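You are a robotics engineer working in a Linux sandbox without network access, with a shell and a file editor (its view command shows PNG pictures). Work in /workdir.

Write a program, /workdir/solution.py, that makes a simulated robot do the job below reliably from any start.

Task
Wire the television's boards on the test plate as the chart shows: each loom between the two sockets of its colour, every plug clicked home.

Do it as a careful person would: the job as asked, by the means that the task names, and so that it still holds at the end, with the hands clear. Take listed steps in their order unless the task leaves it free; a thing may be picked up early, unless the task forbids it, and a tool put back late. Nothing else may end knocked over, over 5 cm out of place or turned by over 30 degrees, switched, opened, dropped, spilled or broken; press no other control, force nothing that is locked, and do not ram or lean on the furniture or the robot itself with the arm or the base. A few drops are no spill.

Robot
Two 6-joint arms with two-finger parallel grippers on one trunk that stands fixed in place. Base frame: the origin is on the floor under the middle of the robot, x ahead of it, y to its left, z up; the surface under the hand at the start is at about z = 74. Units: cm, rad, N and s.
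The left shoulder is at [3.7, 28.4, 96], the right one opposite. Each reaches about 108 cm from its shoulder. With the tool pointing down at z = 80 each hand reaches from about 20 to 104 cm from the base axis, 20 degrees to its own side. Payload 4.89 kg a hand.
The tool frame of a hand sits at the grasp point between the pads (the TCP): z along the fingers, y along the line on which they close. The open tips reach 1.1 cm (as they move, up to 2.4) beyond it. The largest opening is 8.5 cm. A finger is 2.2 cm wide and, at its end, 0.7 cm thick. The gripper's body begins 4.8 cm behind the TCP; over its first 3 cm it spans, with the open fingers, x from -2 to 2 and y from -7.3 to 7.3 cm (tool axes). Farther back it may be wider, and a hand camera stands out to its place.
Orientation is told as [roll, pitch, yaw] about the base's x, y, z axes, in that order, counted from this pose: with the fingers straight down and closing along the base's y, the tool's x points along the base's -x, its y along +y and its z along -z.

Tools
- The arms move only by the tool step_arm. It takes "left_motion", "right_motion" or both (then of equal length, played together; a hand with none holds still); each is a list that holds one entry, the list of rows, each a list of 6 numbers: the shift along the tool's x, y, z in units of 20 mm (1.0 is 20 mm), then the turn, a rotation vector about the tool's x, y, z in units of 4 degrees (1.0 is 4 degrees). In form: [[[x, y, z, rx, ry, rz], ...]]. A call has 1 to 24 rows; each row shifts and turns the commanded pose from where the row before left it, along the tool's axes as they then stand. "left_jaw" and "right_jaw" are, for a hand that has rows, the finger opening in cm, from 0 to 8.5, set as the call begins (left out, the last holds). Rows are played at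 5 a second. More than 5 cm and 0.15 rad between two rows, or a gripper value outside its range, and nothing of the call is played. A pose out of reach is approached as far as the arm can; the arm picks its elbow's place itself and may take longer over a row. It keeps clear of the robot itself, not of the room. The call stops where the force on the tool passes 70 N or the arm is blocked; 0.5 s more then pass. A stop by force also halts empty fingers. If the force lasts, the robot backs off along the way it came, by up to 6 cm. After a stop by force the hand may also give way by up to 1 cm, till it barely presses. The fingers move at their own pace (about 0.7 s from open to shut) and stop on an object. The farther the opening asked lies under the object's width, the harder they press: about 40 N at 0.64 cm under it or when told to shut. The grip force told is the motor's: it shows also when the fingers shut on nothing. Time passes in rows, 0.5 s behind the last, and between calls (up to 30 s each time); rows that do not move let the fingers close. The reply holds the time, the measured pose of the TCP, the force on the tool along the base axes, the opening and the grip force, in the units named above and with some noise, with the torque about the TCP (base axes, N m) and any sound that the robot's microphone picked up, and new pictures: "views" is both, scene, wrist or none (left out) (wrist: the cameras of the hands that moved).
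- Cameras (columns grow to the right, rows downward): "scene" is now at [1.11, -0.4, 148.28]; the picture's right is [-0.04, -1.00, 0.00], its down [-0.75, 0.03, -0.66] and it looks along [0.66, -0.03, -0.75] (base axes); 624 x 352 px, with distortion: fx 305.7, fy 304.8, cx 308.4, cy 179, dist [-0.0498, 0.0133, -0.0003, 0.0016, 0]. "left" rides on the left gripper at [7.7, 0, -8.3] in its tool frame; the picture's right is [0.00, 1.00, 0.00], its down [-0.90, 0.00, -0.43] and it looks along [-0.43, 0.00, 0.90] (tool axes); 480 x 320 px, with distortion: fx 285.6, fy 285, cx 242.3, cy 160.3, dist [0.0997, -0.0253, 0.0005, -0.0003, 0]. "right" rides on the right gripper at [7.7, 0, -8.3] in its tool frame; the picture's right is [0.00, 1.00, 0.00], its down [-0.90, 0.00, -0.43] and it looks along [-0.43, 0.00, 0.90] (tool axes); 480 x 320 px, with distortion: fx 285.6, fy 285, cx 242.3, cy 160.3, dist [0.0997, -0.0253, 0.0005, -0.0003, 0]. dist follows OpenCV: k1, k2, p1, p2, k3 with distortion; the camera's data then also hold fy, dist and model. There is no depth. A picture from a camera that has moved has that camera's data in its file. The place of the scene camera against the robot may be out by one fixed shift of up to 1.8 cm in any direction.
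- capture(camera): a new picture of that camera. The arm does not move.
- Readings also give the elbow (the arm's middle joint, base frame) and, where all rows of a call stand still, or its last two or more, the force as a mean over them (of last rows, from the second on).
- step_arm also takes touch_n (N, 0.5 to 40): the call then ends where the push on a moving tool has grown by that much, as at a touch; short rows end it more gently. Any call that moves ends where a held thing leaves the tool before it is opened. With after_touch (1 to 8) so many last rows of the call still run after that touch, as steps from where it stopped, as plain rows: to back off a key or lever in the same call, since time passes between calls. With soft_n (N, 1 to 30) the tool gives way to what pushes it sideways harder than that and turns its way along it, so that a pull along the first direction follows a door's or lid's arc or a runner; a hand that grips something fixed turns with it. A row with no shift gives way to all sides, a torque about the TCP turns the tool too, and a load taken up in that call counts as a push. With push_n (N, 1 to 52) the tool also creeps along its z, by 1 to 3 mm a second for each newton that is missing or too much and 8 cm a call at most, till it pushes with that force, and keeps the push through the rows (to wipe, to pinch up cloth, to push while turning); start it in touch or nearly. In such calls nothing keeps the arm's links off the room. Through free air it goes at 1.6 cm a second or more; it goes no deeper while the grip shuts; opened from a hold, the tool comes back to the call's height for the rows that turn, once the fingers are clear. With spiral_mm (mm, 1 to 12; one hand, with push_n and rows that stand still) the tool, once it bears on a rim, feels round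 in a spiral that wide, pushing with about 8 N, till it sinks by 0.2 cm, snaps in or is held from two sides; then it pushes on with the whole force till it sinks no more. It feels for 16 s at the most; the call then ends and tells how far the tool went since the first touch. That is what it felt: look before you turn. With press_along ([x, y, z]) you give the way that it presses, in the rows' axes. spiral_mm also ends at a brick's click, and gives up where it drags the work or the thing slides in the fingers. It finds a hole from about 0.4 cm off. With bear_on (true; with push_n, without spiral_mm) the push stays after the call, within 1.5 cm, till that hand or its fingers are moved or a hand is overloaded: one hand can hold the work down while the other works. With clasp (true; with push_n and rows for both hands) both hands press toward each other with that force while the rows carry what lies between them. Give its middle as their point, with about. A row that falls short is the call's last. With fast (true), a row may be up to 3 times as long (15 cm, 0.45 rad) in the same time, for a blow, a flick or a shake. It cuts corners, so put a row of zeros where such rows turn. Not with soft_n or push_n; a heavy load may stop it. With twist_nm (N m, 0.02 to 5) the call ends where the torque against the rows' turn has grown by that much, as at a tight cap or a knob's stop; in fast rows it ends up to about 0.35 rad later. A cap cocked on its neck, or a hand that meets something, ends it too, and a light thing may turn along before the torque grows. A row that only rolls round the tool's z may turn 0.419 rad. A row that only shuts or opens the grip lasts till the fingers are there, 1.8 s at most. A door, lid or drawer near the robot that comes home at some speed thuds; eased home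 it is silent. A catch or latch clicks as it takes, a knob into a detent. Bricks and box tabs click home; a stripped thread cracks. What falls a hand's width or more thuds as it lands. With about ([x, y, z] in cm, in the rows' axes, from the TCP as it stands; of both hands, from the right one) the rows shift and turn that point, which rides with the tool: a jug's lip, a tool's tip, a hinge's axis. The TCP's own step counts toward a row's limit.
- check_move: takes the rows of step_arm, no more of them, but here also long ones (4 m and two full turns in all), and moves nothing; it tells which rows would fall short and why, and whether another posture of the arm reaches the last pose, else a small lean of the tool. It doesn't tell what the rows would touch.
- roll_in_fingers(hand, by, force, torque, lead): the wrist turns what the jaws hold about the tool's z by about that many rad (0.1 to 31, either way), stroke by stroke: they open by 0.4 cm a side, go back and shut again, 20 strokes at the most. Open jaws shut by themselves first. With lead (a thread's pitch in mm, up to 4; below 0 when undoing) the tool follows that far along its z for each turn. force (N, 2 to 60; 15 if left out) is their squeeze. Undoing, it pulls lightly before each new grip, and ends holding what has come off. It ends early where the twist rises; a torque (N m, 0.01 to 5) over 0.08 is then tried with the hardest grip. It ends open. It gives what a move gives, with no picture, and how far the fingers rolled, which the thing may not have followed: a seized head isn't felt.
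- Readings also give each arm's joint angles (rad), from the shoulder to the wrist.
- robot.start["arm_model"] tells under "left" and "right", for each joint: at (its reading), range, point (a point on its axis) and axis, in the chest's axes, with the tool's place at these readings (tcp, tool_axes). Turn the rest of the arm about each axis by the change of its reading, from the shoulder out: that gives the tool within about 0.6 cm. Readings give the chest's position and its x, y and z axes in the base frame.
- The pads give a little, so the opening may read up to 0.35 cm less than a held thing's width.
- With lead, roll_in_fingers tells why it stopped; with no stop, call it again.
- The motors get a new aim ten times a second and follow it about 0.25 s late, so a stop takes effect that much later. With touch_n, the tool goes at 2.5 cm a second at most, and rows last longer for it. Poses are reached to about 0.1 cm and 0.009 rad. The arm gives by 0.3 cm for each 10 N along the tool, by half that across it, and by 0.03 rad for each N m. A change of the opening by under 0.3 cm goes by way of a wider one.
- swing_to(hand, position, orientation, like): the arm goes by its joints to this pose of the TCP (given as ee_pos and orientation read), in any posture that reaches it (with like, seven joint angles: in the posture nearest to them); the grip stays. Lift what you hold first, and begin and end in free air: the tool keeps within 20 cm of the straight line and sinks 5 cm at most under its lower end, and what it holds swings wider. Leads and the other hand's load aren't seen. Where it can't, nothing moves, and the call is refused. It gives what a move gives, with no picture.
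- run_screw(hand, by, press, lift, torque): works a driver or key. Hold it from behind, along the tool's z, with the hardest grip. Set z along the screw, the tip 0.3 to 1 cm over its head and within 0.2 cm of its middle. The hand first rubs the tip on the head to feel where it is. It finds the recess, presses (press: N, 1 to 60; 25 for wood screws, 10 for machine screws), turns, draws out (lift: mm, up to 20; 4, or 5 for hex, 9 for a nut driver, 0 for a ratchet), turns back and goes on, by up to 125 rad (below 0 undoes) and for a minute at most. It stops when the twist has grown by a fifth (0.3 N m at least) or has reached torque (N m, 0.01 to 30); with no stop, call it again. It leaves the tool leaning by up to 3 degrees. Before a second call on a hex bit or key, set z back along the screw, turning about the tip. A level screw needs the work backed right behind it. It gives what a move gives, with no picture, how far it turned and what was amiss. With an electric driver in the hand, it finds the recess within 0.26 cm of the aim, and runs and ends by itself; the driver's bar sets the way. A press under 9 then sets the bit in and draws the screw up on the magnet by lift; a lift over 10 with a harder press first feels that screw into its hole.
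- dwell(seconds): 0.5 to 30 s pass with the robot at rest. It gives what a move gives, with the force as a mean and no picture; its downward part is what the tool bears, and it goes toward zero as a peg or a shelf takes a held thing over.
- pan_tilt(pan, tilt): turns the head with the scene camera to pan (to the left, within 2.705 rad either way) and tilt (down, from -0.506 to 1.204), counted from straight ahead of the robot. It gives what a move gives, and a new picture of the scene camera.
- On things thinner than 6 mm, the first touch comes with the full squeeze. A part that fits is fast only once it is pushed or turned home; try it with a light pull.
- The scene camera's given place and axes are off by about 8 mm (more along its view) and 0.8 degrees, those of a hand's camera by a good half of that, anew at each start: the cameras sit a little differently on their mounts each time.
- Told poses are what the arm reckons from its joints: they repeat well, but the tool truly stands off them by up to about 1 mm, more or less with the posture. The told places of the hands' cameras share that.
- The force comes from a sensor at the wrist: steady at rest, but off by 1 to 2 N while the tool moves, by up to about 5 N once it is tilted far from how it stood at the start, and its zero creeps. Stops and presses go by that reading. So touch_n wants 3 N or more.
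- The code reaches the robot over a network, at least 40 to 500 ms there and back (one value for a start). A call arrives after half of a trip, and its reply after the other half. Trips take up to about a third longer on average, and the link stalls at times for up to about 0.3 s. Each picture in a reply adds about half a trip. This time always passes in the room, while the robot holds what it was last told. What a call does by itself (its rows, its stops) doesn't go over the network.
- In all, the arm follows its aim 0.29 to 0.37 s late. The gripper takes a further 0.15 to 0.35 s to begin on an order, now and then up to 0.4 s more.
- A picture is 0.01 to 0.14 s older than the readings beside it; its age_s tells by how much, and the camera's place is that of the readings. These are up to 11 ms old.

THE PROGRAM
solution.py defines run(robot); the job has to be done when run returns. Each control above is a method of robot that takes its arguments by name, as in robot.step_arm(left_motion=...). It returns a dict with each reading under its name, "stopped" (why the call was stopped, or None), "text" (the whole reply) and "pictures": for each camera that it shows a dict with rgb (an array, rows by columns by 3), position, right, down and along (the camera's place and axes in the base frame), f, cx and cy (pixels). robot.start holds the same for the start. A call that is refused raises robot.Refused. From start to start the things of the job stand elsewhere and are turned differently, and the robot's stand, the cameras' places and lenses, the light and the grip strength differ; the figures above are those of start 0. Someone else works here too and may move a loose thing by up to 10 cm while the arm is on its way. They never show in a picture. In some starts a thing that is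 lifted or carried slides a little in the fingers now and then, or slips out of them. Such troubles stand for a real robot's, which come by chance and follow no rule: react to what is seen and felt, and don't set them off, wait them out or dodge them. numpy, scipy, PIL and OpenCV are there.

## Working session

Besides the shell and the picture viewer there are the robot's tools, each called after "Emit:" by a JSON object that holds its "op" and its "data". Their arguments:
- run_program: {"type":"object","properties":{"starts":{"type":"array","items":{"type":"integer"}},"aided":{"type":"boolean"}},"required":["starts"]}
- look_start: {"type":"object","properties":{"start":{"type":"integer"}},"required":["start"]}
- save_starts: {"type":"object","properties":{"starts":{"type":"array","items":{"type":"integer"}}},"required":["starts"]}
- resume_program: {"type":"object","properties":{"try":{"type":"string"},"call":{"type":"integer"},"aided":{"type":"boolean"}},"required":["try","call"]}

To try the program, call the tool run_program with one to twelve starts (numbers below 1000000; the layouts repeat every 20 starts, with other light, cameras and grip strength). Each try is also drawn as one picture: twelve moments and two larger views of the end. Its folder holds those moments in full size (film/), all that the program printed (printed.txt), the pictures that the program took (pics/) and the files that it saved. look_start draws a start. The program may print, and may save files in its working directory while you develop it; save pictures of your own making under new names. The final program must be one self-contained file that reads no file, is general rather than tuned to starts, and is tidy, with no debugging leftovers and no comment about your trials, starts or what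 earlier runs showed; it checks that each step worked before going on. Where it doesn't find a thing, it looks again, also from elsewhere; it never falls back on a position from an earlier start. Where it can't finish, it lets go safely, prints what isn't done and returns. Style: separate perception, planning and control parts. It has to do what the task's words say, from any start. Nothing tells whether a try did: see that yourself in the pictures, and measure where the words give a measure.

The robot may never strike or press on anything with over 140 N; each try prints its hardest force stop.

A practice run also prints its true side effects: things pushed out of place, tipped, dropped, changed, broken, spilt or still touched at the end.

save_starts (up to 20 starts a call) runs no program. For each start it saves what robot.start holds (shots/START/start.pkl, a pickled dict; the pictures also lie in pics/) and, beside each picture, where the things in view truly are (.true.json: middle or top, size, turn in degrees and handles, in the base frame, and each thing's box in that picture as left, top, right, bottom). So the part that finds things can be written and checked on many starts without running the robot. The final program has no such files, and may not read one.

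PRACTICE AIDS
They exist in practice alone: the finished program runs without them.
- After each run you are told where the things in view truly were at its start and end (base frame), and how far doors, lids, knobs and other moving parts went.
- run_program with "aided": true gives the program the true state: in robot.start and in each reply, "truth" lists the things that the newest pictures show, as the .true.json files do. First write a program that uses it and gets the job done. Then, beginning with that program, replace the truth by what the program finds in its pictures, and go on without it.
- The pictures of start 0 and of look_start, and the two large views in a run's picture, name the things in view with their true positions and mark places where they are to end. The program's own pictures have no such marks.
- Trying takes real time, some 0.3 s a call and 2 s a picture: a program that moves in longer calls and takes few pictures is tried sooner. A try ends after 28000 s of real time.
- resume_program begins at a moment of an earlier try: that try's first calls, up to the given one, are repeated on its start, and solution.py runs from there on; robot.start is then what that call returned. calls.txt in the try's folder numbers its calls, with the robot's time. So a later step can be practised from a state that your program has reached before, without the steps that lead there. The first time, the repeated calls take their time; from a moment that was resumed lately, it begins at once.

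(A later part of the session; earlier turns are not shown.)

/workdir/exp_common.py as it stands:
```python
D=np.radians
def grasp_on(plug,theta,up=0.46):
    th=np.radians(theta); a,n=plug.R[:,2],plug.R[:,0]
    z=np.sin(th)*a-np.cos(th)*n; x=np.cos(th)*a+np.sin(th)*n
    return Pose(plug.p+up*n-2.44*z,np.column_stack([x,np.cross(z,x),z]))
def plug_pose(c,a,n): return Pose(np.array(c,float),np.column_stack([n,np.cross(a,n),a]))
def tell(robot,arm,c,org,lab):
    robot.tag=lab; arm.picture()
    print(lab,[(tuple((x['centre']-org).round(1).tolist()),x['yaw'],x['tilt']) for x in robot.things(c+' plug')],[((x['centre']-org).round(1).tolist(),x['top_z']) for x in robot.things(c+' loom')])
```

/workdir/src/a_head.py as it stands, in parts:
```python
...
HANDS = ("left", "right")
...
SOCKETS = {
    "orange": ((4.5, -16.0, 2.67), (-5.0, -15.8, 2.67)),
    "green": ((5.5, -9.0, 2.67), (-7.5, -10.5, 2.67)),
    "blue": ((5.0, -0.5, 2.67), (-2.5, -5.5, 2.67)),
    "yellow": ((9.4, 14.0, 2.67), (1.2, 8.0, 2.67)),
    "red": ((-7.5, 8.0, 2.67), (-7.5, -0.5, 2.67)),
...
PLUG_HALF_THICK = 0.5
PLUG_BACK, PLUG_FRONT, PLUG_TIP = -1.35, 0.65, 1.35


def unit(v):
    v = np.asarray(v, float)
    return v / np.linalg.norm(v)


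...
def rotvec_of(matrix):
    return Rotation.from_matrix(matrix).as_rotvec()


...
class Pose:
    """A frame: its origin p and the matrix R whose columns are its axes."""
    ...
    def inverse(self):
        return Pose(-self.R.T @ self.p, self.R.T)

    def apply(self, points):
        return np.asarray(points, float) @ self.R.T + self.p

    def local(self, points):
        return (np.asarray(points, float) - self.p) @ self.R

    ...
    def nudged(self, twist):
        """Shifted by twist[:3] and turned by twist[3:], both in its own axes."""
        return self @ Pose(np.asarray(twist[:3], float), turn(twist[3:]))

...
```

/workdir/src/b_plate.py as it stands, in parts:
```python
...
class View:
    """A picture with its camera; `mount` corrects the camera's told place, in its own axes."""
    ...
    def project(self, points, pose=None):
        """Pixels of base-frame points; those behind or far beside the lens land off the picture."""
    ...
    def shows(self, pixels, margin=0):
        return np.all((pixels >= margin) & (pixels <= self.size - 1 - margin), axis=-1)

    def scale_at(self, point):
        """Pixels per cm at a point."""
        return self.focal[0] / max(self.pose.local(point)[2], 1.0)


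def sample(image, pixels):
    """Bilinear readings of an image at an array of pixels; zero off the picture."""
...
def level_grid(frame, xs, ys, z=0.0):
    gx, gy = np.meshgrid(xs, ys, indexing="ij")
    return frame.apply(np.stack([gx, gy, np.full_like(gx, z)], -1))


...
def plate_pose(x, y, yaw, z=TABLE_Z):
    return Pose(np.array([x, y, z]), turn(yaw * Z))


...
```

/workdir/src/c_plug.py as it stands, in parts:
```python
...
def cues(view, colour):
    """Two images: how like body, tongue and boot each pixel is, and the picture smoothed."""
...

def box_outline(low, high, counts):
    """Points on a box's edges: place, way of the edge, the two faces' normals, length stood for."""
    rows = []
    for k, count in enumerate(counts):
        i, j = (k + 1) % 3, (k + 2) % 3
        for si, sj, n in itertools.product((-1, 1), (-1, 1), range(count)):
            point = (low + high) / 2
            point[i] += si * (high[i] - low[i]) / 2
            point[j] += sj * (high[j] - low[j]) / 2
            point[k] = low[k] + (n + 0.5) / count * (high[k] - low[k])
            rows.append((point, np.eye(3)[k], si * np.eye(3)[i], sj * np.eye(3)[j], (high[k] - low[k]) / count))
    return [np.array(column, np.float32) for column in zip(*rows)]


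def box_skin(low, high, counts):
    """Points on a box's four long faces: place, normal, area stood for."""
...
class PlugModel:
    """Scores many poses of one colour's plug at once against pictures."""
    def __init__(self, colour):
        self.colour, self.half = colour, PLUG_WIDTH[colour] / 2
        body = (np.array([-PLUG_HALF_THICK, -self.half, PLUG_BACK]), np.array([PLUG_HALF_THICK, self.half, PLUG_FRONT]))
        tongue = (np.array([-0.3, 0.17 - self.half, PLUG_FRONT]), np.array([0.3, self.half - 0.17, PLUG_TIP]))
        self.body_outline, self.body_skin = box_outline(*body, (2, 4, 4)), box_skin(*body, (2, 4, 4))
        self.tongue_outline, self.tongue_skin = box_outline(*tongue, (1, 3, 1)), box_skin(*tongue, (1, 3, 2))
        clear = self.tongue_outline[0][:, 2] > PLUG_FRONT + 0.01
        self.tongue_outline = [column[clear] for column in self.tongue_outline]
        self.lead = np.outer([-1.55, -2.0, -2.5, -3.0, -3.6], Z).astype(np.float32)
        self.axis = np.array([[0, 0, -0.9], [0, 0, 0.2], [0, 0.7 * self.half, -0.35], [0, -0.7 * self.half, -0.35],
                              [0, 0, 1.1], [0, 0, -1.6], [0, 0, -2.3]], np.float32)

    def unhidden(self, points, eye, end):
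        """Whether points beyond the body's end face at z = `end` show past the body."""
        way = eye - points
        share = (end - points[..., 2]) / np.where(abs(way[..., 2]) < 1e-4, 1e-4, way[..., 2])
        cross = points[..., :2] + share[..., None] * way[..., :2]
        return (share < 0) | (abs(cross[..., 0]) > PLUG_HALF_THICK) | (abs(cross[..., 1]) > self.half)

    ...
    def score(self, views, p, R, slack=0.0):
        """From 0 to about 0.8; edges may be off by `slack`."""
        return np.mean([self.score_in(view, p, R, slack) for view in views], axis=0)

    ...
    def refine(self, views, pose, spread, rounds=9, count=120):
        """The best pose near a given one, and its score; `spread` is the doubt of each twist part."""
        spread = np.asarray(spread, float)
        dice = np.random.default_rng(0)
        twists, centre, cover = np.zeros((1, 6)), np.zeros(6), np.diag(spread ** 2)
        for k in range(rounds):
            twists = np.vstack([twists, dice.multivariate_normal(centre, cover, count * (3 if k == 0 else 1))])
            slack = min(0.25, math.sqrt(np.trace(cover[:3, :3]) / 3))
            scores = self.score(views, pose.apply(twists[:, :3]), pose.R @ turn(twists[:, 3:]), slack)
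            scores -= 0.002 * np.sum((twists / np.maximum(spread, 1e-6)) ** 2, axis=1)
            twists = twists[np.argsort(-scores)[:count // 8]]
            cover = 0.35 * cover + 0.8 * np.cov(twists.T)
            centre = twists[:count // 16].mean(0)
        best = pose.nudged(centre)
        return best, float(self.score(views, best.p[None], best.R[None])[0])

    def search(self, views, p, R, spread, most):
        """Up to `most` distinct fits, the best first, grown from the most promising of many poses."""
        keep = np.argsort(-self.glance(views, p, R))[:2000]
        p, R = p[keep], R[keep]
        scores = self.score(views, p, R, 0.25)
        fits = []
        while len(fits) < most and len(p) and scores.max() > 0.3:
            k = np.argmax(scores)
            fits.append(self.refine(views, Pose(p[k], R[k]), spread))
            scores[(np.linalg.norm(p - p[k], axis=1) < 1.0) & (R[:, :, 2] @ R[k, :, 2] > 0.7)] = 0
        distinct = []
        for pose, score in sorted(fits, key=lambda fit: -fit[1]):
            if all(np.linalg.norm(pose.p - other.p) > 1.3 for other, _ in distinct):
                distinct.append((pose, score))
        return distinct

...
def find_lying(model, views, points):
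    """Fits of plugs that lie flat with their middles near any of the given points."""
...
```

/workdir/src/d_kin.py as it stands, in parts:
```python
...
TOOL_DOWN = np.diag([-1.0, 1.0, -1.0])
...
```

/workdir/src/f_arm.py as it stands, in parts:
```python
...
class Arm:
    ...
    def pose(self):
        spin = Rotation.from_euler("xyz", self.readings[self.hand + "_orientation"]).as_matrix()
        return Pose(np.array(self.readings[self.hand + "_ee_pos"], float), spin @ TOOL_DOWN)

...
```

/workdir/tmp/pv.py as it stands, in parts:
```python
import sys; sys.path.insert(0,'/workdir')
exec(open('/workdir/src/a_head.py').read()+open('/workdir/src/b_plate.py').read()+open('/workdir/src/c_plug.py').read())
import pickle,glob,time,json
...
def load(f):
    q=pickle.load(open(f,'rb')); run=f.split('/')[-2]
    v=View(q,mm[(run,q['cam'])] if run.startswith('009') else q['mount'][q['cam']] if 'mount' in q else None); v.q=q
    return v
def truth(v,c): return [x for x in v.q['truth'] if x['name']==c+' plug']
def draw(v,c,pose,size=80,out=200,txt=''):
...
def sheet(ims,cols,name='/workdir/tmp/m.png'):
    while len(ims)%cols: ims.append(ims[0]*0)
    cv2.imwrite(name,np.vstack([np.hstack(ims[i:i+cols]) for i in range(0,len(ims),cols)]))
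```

View /workdir/tmp/m.png

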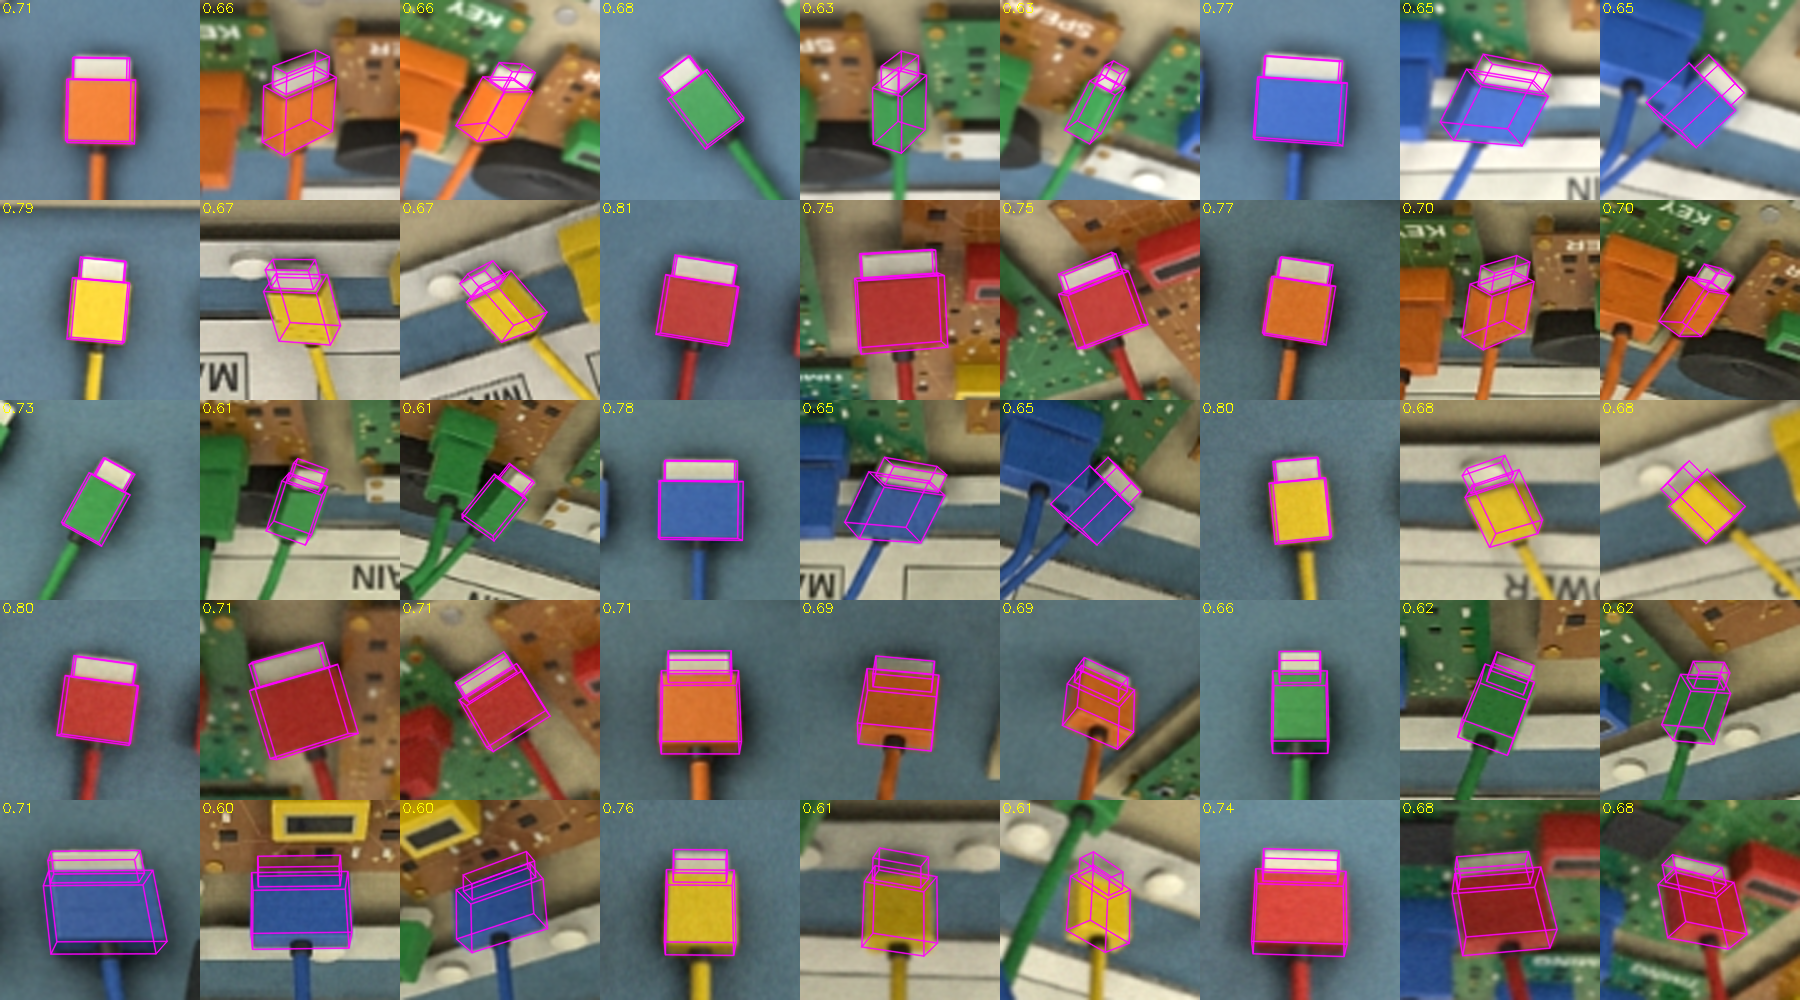

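```bash
cd /workdir && python3 - <<'E'
s=open('src/c_plug.py').read()
s=s.replace('''    def search(self, views''','''    def edges_seen(self, view, pose):
        """Outline points, with the pixel at which each edge really shows and the edge's normal there."""
        likeness, smooth = cues(view, self.colour)
        eye, scale = pose.local(view.pose.p), view.scale_at(pose.p)
        steps = np.arange(-5, 5.01, 0.5)
        found = []
        for part, (points, way, first, second, _) in enumerate(self.fine_outlines):
            shown = (((eye - points) * first).sum(-1) > 0) ^ (((eye - points) * second).sum(-1) > 0)
            if part == 1:
                shown &= self.unhidden(points, eye, PLUG_FRONT)
            out = np.cross(way, eye - points)
            out *= (np.sign((out * (first + second)).sum(-1)) / np.linalg.norm(out, axis=-1))[:, None]
            at = view.project(pose.apply(points))
            normal = view.project(pose.apply(points + out / scale)) - at
            normal /= np.linalg.norm(normal, axis=-1, keepdims=True) + 1e-9
            line = at[:, None] + steps[:, None] * normal[:, None]
            tones, within = sample(smooth, line) ** 2, sample(likeness, line)[..., part]
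            change = np.linalg.norm(tones[:, 6:-2] - tones[:, 2:-6], axis=-1)
            merit = change * (0.1 + within[:, :-8]) * np.exp(-(steps[4:-4] / 3) ** 2)
            peak = steps[4:-4][np.argmax(merit, axis=1)]
            weights = change ** 3 * (abs(steps[4:-4] - peak[:, None]) < 1.6) + 1e-12
            offset = (weights * steps[4:-4]).sum(1) / weights.sum(1)
            good = shown & (merit.max(1) > 0.03) & view.shows(at, 5)
            found.append((points[good], (at + offset[:, None] * normal)[good], normal[good]))
        return [np.concatenate(column) for column in zip(*found)]

    def polish(self, views, pose, spread):
        """A good fit drawn onto the edges that the pictures show."""
        spread = np.asarray(spread, float)
        amounts = np.zeros(6)
        for _ in range(3):
            edges = [self.edges_seen(view, pose.nudged(amounts * spread)) for view in views]

            def misfit(x):
                at = pose.nudged(x * spread)
                return np.concatenate([x] + [((view.project(at.apply(points)) - pixels) * normals).sum(1) / 0.5
                                             for view, (points, pixels, normals) in zip(views, edges)])

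            amounts = least_squares(misfit, amounts, loss="cauchy", max_nfev=8).x
        return pose.nudged(amounts * spread)

    def search(self, views''')
s=s.replace('''        clear = self.tongue_outline[0][:, 2] > PLUG_FRONT + 0.01
        self.tongue_outline = [column[clear] for column in self.tongue_outline]
''','')
s=s.replace('''        self.tongue_outline, self.tongue_skin = box_outline(*tongue, (1, 3, 1)), box_skin(*tongue, (1, 3, 2))
''','''        self.tongue_outline, self.tongue_skin = box_outline(*tongue, (1, 3, 1), PLUG_FRONT), box_skin(*tongue, (1, 3, 2))
        self.fine_outlines = (box_outline(*body, (3, 8, 8)), box_outline(*tongue, (1, 5, 2), PLUG_FRONT))
''')
s=s.replace("def box_outline(low, high, counts):","def box_outline(low, high, counts, beyond=-9.0):")
s=s.replace("            rows.append((point, np.eye(3)[k], si * np.eye(3)[i], sj * np.eye(3)[j], (high[k] - low[k]) / count))",
"            if point[2] > beyond + 0.01:\n                rows.append((point, np.eye(3)[k], si * np.eye(3)[i], sj * np.eye(3)[j], (high - low)[k] / count))")
s=s.replace('''        best = pose.nudged(centre)
''','''        best = self.polish(views, pose.nudged(centre), spread)
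''')
open('src/c_plug.py','w').write(s)
E
python3 tmp/t6.py | cut -c1-170; cat > tmp/t7.py <<'E'
exec(open('/workdir/tmp/pv.py').read())
exec(open('src/d_kin.py').read()+open('exp_common.py').read())
s=pickle.load(open('shots/12/start.pkl','rb')); C={}
for h in HANDS:
    T=Pose(np.array(s[h+'_ee_pos']),Rotation.from_euler('xyz',s[h+'_orientation']).as_matrix()@TOOL_DOWN)
    C[h]=T.inverse()@View(s['pictures'][h]).told
ims=[]
for f in sorted(glob.glob('runs/013_start12/p*_over.pkl')+glob.glob('runs/013_start12/p*_hang.pkl')):
    v=load(f); c=f.split('_')[-2]; M=PlugModel(c); T=v.told@C[v.q['cam']].inverse()
    nom=T@grasp_on(Pose(np.zeros(3),np.eye(3)),55,0.4).inverse()
    x=min(truth(v,c),key=lambda x:np.linalg.norm(x['centre']-nom.p))
    p,sc=M.refine([v],nom,(0.3,0.03,0.3,0.01,0.15,0.01))
    print(f[-22:],'%.2f'%sc,'true-nom',nom.local(x['centre']),'fit-nom',nom.local(p.p),'err',p.p-x['centre'],'pitch',np.degrees(rotvec_of(nom.R.T@p.R)[1]).round(1),x['tilt'])
    ims.append(draw(v,c,p,120,300,'%.2f'%sc))
sheet(ims,5)
E
python3 tmp/t7.py
```

```text
009_start5 orange flat 0.3s [(0.71, array([0.08, 0.01])), (0.64, array([0.06, 0.07]))]
    stand 3 1.3s tilt 57 115.0 [(0.65, array([ 0.11, -0.04,  0.05]), 55, -66), (0.5, array([-0.35, -3.22,  1.8 ]), 83, 17)]
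009_start5 green flat 0.3s [(0.66, array([0.08, 0.04])), (0.63, array([-0.08,  0.01]))]
    stand 3 1.3s tilt 62 110.0 [(0.59, array([0.07, 0.01, 0.05]), 64, -76), (0.44, array([-0.03, -3.96,  2.44]), 155, -134), (0.43, array([ 0.08, -3.68,  0.42]), 7, 177)]
009_start5 blue flat 0.3s [(0.75, array([ 0.02, -0.01])), (0.71, array([-0.02,  0.07]))]
    stand 3 1.3s tilt 54 134.0 [(0.61, array([ 0.19, -0.  ,  0.01]), 50, -52), (0.46, array([-2.32, -3.75,  1.17]), 104, -151), (0.43, array([-3.1 , -3.11,  2.01]), 161, 
009_start5 yellow flat 0.3s [(0.79, array([ 0.04, -0.1 ])), (0.7, array([ 0.01, -0.1 ])), (0.46, array([-1.85, -8.16]))]
    stand 3 1.3s tilt 63 -125.0 [(0.6, array([ 0.23,  0.04, -0.07]), 54, 142), (0.55, array([-0.97,  3.96, -0.31]), 8, -174), (0.44, array([-0.83,  4.02,  1.8 ]), 157, 10
009_start5 red flat 0.3s [(0.8, array([ 0.08, -0.06])), (0.76, array([-0.02, -0.01]))]
    stand 3 1.3s tilt 34 166.0 [(0.75, array([ 0.16,  0.02, -0.05]), 34, -10), (0.44, array([-0.51, -5.24, -0.55]), 60, 174), (0.43, array([-0.18, -5.82,  1.39]), 141, -1
009_start12 orange flat 0.3s [(0.77, array([-0.02,  0.03])), (0.75, array([-0.1 ,  0.03]))]
    stand 3 1.4s tilt 56 111.0 [(0.69, array([ 0.06, -0.01,  0.05]), 53, -71), (0.48, array([-1.08, -3.12,  1.17]), 78, 19)]
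009_start12 green flat 0.3s [(0.73, array([0.04, 0.02])), (0.68, array([-0.07,  0.08]))]
    stand 3 1.4s tilt 53 135.0 [(0.57, array([-0.05, -0.1 ,  0.17]), 43, 12), (0.44, array([-2.77, -2.6 , -0.19]), 8, 179)]
009_start12 blue flat 0.3s [(0.77, array([-0.01,  0.05])), (0.74, array([-0.05, -0.02]))]
    stand 3 1.3s tilt 51 132.0 [(0.64, array([ 0.08,  0.  , -0.04]), 50, 127), (0.45, array([-2.36, -3.93,  1.09]), 115, -144), (0.42, array([-3.42, -3.42,  2.1 ]), 138, 
009_start12 yellow flat 0.3s [(0.8, array([ 0.03, -0.13])), (0.77, array([ 0.01, -0.12]))]
    stand 3 1.4s tilt 53 -146.0 [(0.67, array([ 0.17, -0.  , -0.12]), 49, -159), (0.56, array([-2.32,  4.57,  0.49]), 7, 175), (0.47, array([-1.84,  4.64,  3.01]), 153, -
009_start12 red flat 0.3s [(0.79, array([ 0.01, -0.11])), (0.77, array([ 0.01, -0.03]))]
    stand 3 1.4s tilt 34 164.0 [(0.69, array([ 0.1 , -0.03,  0.02]), 33, -16), (0.45, array([ 0.29, -4.28, -0.04]), 6, -6), (0.42, array([ 0.3 , -4.68,  2.06]), 140, -151
013_start12 orange flat 0.3s [(0.69, array([-0.02, -0.02])), (0.64, array([-0.09, -0.01]))]
    stand 3 1.3s tilt 7 -179.0 [(0.67, array([0.08, 0.04, 0.01]), 9, -1)]
013_start12 green flat 0.3s [(0.66, array([-0.06,  0.02])), (0.64, array([-0.01, -0.01]))]
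    stand 3 1.2s tilt 19 177.0 [(0.6, array([ 0.06, -0.02, -0.07]), 19, 171)]
013_start12 blue flat 0.3s [(0.7, array([-0.01, -0.  ])), (0.68, array([-0.01, -0.05]))]
    stand 3 1.4s tilt 8 180.0 [(0.57, array([ 0.16,  0.02, -0.05]), 1, 1)]
013_start12 yellow flat 0.3s [(0.73, array([ 0.01, -0.03])), (0.69, array([-0.  , -0.03]))]
    stand 3 1.3s tilt 0 -176.0 [(0.57, array([ 0.05, -0.1 ,  0.04]), 11, 5)]
013_start12 red flat 0.3s [(0.73, array([-0.01,  0.04])), (0.71, array([-0.03, -0.03]))]
    stand 3 1.4s tilt 7 -178.0 [(0.66, array([ 0.16, -0.01, -0.  ]), 9, -1)]
2/p035_orange_hang.pkl 0.70 true-nom [ 0.07  0.02 -0.15] fit-nom [-0.32  0.03 -0.04] err [ 0.39  0.01 -0.11] pitch 1.1 0
2/p038_orange_over.pkl 0.68 true-nom [ 0.09  0.05 -0.1 ] fit-nom [-0.41  0.03 -0.02] err [ 0.5  -0.02 -0.07] pitch -3.6 0
2/p057_orange_over.pkl 0.67 true-nom [ 0.14  0.06 -0.12] fit-nom [-0.37  0.05 -0.02] err [ 0.51 -0.01 -0.1 ] pitch -6.0 1
12/p079_green_hang.pkl 0.59 true-nom [ 0.01  0.01 -0.03] fit-nom [-0.98  0.05  0.34] err [ 0.99  0.04 -0.38] pitch 5.2 1
12/p082_green_over.pkl 0.54 true-nom [-0.01  0.05  0.01] fit-nom [-0.53  0.04  0.12] err [ 0.52 -0.01 -0.11] pitch -3.1 1
12/p101_green_over.pkl 0.26 true-nom [-12.88   1.58   2.54] fit-nom [-0.03  0.01  0.13] err [-12.86  -1.53   2.4 ] pitch -5.3 2
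t12/p122_blue_hang.pkl 0.67 true-nom [-0.12 -0.02 -0.1 ] fit-nom [-0.41  0.03 -0.03] err [ 0.29  0.05 -0.07] pitch 0.1 1
t12/p125_blue_over.pkl 0.66 true-nom [-0.09 -0.03 -0.08] fit-nom [-0.77 -0.    0.2 ] err [ 0.69  0.03 -0.28] pitch 13.7 1
t12/p144_blue_over.pkl 0.66 true-nom [-0.17  0.2   0.25] fit-nom [-0.61  0.15  0.4 ] err [ 0.44 -0.05 -0.15] pitch 10.8 11
2/p167_yellow_hang.pkl 0.68 true-nom [-0.06  0.06  0.2 ] fit-nom [-0.54  0.01  0.32] err [ 0.48 -0.05 -0.13] pitch 1.7 1
2/p170_yellow_over.pkl 0.67 true-nom [-0.03  0.06  0.17] fit-nom [-0.66  0.01  0.38] err [ 0.63 -0.04 -0.21] pitch 5.8 1
2/p189_yellow_over.pkl 0.66 true-nom [ 0.07  0.09 -0.17] fit-nom [-0.24  0.01 -0.06] err [ 0.31 -0.08 -0.12] pitch 14.4 1
rt12/p210_red_hang.pkl 0.69 true-nom [-0.08 -0.    0.03] fit-nom [-0.38  0.01  0.12] err [ 0.3   0.01 -0.09] pitch 16.0 1
rt12/p213_red_over.pkl 0.72 true-nom [-0.09  0.07  0.02] fit-nom [-0.68  0.01  0.22] err [ 0.59 -0.06 -0.2 ] pitch 14.2 1
rt12/p232_red_over.pkl 0.69 true-nom [-0.06  0.07 -0.  ] fit-nom [-0.66 -0.01  0.24] err [ 0.6  -0.08 -0.24] pitch 14.9 1
```

View /workdir/tmp/m.png

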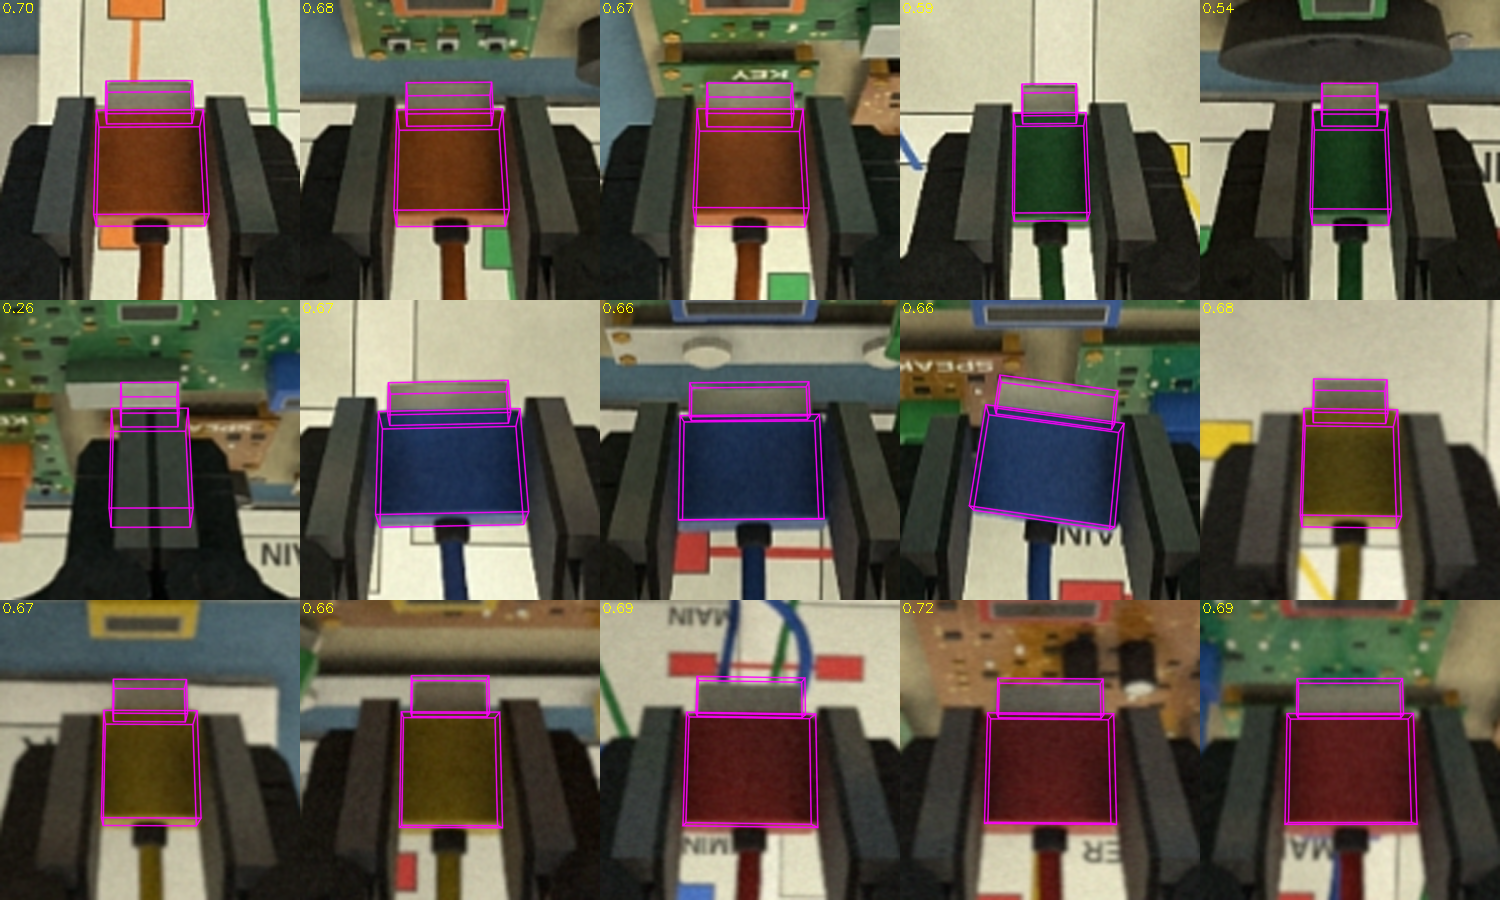

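```bash
cd /workdir && python3 - <<'E'
s=open('src/c_plug.py').read()
old=s[s.index("    def edges_seen"):s.index("    def polish")]
new='''    def outline_from(self, eye):
        """Points on the outline as seen from `eye`, their outward ways and which cue lies inside."""
        rows = []
        for cue, (points, way, first, second, _) in enumerate(self.fine_outlines):
            shown = (((eye - points) * first).sum(-1) > 0) ^ (((eye - points) * second).sum(-1) > 0)
            if cue == 1:
                shown &= self.unhidden(points, eye, PLUG_FRONT)
            out = np.cross(way, eye - points)
            out *= (np.sign((out * (first + second)).sum(-1)) / np.linalg.norm(out, axis=-1))[:, None]
            rows.append((points[shown], out[shown], np.full(shown.sum(), cue)))
        lead = np.outer(np.linspace(-1.9, -3.1, 4), Z)
        lead = lead[self.unhidden(lead, eye, PLUG_BACK)]
        for sign in (-1, 1):
            out = np.tile(sign * unit(np.cross(Z, eye)), (len(lead), 1))
            rows.append((lead + LEAD_RADIUS * out, out, np.zeros(len(lead), int)))
        return [np.concatenate(column) for column in zip(*rows)]

    def edges_seen(self, view, pose):
        """Outline points, with the pixel at which each edge really shows and the edge's normal there."""
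        likeness, smooth = cues(view, self.colour)
        points, out, cue = self.outline_from(pose.local(view.pose.p))
        at = view.project(pose.apply(points))
        normal = view.project(pose.apply(points + 0.05 * out)) - at
        normal /= np.linalg.norm(normal, axis=-1, keepdims=True) + 1e-9
        steps = np.arange(-5, 5.01, 0.5)
        line = at[:, None] + steps[:, None] * normal[:, None]
        tones, within = sample(smooth, line) ** 2, sample(likeness, line)[np.arange(len(cue)), :-8, cue]
        change, steps = np.linalg.norm(tones[:, 6:-2] - tones[:, 2:-6], axis=-1), steps[4:-4]
        merit = change * (0.1 + within) * np.exp(-(steps / 3) ** 2)
        weights = change ** 3 * (abs(steps - steps[np.argmax(merit, axis=1)][:, None]) < 1.6) + 1e-12
        offset = (weights * steps).sum(1) / weights.sum(1)
        good = (merit.max(1) > 0.03) & view.shows(at, 5)
        return points[good], (at + offset[:, None] * normal)[good], normal[good]

'''
s=s.replace(old,new)
s=s.replace('''        best = self.polish(views, pose.nudged(centre), spread)
        return best, float(self.score(views, best.p[None], best.R[None])[0])''','''        best = pose.nudged(centre)
        return self.polish(views, best, spread), float(self.score(views, best.p[None], best.R[None])[0])''')
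open('src/c_plug.py','w').write(s)
s=open('src/a_head.py').read()
s=s.replace("PLUG_BACK, PLUG_FRONT, PLUG_TIP = -1.35, 0.65, 1.35\n","PLUG_BACK, PLUG_FRONT, PLUG_TIP = -1.35, 0.65, 1.35\nLEAD_RADIUS = 0.2\n")
open('src/a_head.py','w').write(s)
E
python3 tmp/t6.py | grep stand | cut -c1-110; sed -i 's/(0.3,0.03,0.3,0.01,0.15,0.01)/(0.005,0.08,0.3,0.08,0.002,0.01)/' tmp/t7.py; python3 tmp/t7.py | cut -c1-140
cat > tmp/t8.py <<'E'
exec(open('/workdir/tmp/pv.py').read())
R={c:[[],[]] for c in SOCKETS}; ims=[]
for s in range(20):
    st=pickle.load(open(f'shots/{s}/start.pkl','rb'))
    for h in HANDS:
        v=View(st['pictures'][h]); j=json.load(open(f'shots/{s}/pics/000_{h}.true.json')); j=j['things'] if isinstance(j,dict) else j
        pts=level_grid(plate_pose(0,0,0),np.arange(25,110,.3),np.arange(-70,70,.3),0.5).reshape(-1,3); pts=pts[v.shows(v.project(pts),8)]
        for c in SOCKETS:
            T=[np.array(x['centre']) for x in j if x['name']==c+' plug']
            if not T: continue
            near=pts[np.min([np.linalg.norm(pts-t,axis=1) for t in T],0)<9]
            fits=find_lying(PlugModel(c),[v],near)
            for t in T:
                if not v.shows(v.project(t),25): continue
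                m=[f for f in fits if np.linalg.norm(f[0].p-t)<1.4]
                sc=max([f[1] for f in m],default=0); R[c][0].append(sc)
                if sc<0.58: ims.append(draw(v,c,m[0][0] if m else Pose(t,np.eye(3)),50,160,'%d %.2f d%.0f'%(s,sc,np.linalg.norm(t-v.pose.p))))
            R[c][1]+=[f[1] for f in fits if min(np.linalg.norm(f[0].p-t) for t in T)>1.4]
for c in R: print(c,np.sort(R[c][0])[:8],np.median(R[c][0]).round(2),'false',np.sort(R[c][1])[-5:])
sheet(ims,8)
E
python3 tmp/t8.py
```

```text
    stand 3 1.5s tilt 57 115.0 [(0.66, array([ 0.11, -0.04,  0.06]), 55, -66), (0.52, array([-0.34, -3.22,  1.
    stand 3 1.4s tilt 62 110.0 [(0.63, array([0.05, 0.02, 0.05]), 63, 104), (0.49, array([ 0.08, -3.67,  0.42]
    stand 3 1.5s tilt 54 134.0 [(0.65, array([ 0.17, -0.  ,  0.02]), 51, -54), (0.47, array([-2.57, -3.67,  1.
    stand 3 1.5s tilt 63 -125.0 [(0.67, array([ 0.18,  0.01, -0.04]), 64, 63), (0.58, array([-0.91,  3.92, -0.
    stand 3 1.4s tilt 34 166.0 [(0.75, array([ 0.14, -0.  , -0.03]), 34, 159), (0.49, array([-0.51, -5.17, -0.
    stand 3 1.5s tilt 56 111.0 [(0.7, array([ 0.07, -0.01,  0.04]), 54, -72), (0.5, array([-1.09, -3.12,  1.25
    stand 3 1.5s tilt 53 135.0 [(0.61, array([ 0.14, -0.09,  0.02]), 50, 13), (0.49, array([-2.75, -2.54, -0.2
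    stand 3 1.4s tilt 51 132.0 [(0.65, array([ 0.07, -0.  , -0.03]), 51, 127), (0.48, array([-2.28, -3.93,  1.
    stand 3 1.5s tilt 53 -146.0 [(0.68, array([ 0.17, -0.  , -0.12]), 51, -159), (0.58, array([-2.34,  4.58,  
    stand 3 1.5s tilt 34 164.0 [(0.71, array([ 0.11, -0.03,  0.01]), 34, -16), (0.52, array([ 0.25, -4.06, -0.
    stand 3 1.4s tilt 7 -179.0 [(0.69, array([ 0.13,  0.05, -0.02]), 9, 1)]
    stand 3 1.3s tilt 19 177.0 [(0.62, array([ 0.09, -0.03, -0.07]), 19, 172)]
    stand 3 1.5s tilt 8 180.0 [(0.6, array([ 0.15,  0.01, -0.06]), 6, 0)]
    stand 3 1.5s tilt 0 -176.0 [(0.61, array([ 0.12, -0.09,  0.04]), 2, 4)]
    stand 3 1.6s tilt 7 -178.0 [(0.68, array([ 0.17, -0.01,  0.01]), 8, 179)]
2/p035_orange_hang.pkl 0.69 true-nom [ 0.07  0.02 -0.15] fit-nom [-0.    0.01 -0.16] err [ 0.08 -0.01  0.01] pitch 0.0 0
2/p038_orange_over.pkl 0.66 true-nom [ 0.09  0.05 -0.1 ] fit-nom [-0.    0.01 -0.16] err [ 0.09 -0.04  0.06] pitch 0.0 0
2/p057_orange_over.pkl 0.66 true-nom [ 0.14  0.06 -0.12] fit-nom [-0.    0.06 -0.13] err [ 0.14 -0.    0.01] pitch 0.0 1
12/p079_green_hang.pkl 0.56 true-nom [ 0.01  0.01 -0.03] fit-nom [-0.    0.03 -0.08] err [0.01 0.02 0.04] pitch 0.0 1
12/p082_green_over.pkl 0.55 true-nom [-0.01  0.05  0.01] fit-nom [ 0.    0.02 -0.08] err [-0.01 -0.03  0.09] pitch 0.0 1
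12/p101_green_over.pkl 0.27 true-nom [-12.88   1.58   2.54] fit-nom [0.   0.01 0.12] err [-12.89  -1.53   2.4 ] pitch -0.0 2
t12/p122_blue_hang.pkl 0.65 true-nom [-0.12 -0.02 -0.1 ] fit-nom [-0.    0.04 -0.19] err [-0.12  0.06  0.08] pitch -0.0 1
t12/p125_blue_over.pkl 0.61 true-nom [-0.09 -0.03 -0.08] fit-nom [-0.    0.06 -0.19] err [-0.09  0.09  0.11] pitch 0.0 1
t12/p144_blue_over.pkl 0.63 true-nom [-0.17  0.2   0.25] fit-nom [-0.    0.19  0.09] err [-0.16 -0.01  0.16] pitch 0.0 11
2/p167_yellow_hang.pkl 0.64 true-nom [-0.06  0.06  0.2 ] fit-nom [-0.    0.01  0.09] err [-0.06 -0.05  0.1 ] pitch -0.1 1
2/p170_yellow_over.pkl 0.63 true-nom [-0.03  0.06  0.17] fit-nom [-0.   -0.03  0.09] err [-0.02 -0.09  0.09] pitch -0.0 1
2/p189_yellow_over.pkl 0.62 true-nom [ 0.07  0.09 -0.17] fit-nom [ 0.   -0.03 -0.17] err [ 0.07 -0.12 -0.01] pitch 0.0 1
rt12/p210_red_hang.pkl 0.63 true-nom [-0.08 -0.    0.03] fit-nom [-0.    0.01 -0.13] err [-0.08  0.01  0.16] pitch -0.0 1
rt12/p213_red_over.pkl 0.65 true-nom [-0.09  0.07  0.02] fit-nom [-0.   -0.04 -0.11] err [-0.09 -0.11  0.13] pitch 0.0 1
rt12/p232_red_over.pkl 0.66 true-nom [-0.06  0.07 -0.  ] fit-nom [-0.   -0.04 -0.11] err [-0.05 -0.11  0.11] pitch 0.0 1
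orange [0.43 0.44 0.45 0.45 0.45 0.45 0.46 0.47] 0.48 false [0.41 0.44 0.47 0.5  0.56]
green [0.48 0.48 0.54 0.55 0.56 0.57 0.57 0.59] 0.62 false [0.45 0.45 0.51 0.53 0.53]
blue [0.53 0.63 0.64 0.65 0.66 0.66 0.67 0.67] 0.69 false [0.4  0.42 0.42 0.45]
yellow [0.39 0.45 0.47 0.48 0.5  0.5  0.5  0.51] 0.56 false [0.51 0.53 0.54 0.56 0.56]
red [0.58 0.61 0.66 0.67 0.67 0.67 0.68 0.68] 0.7 false []
```

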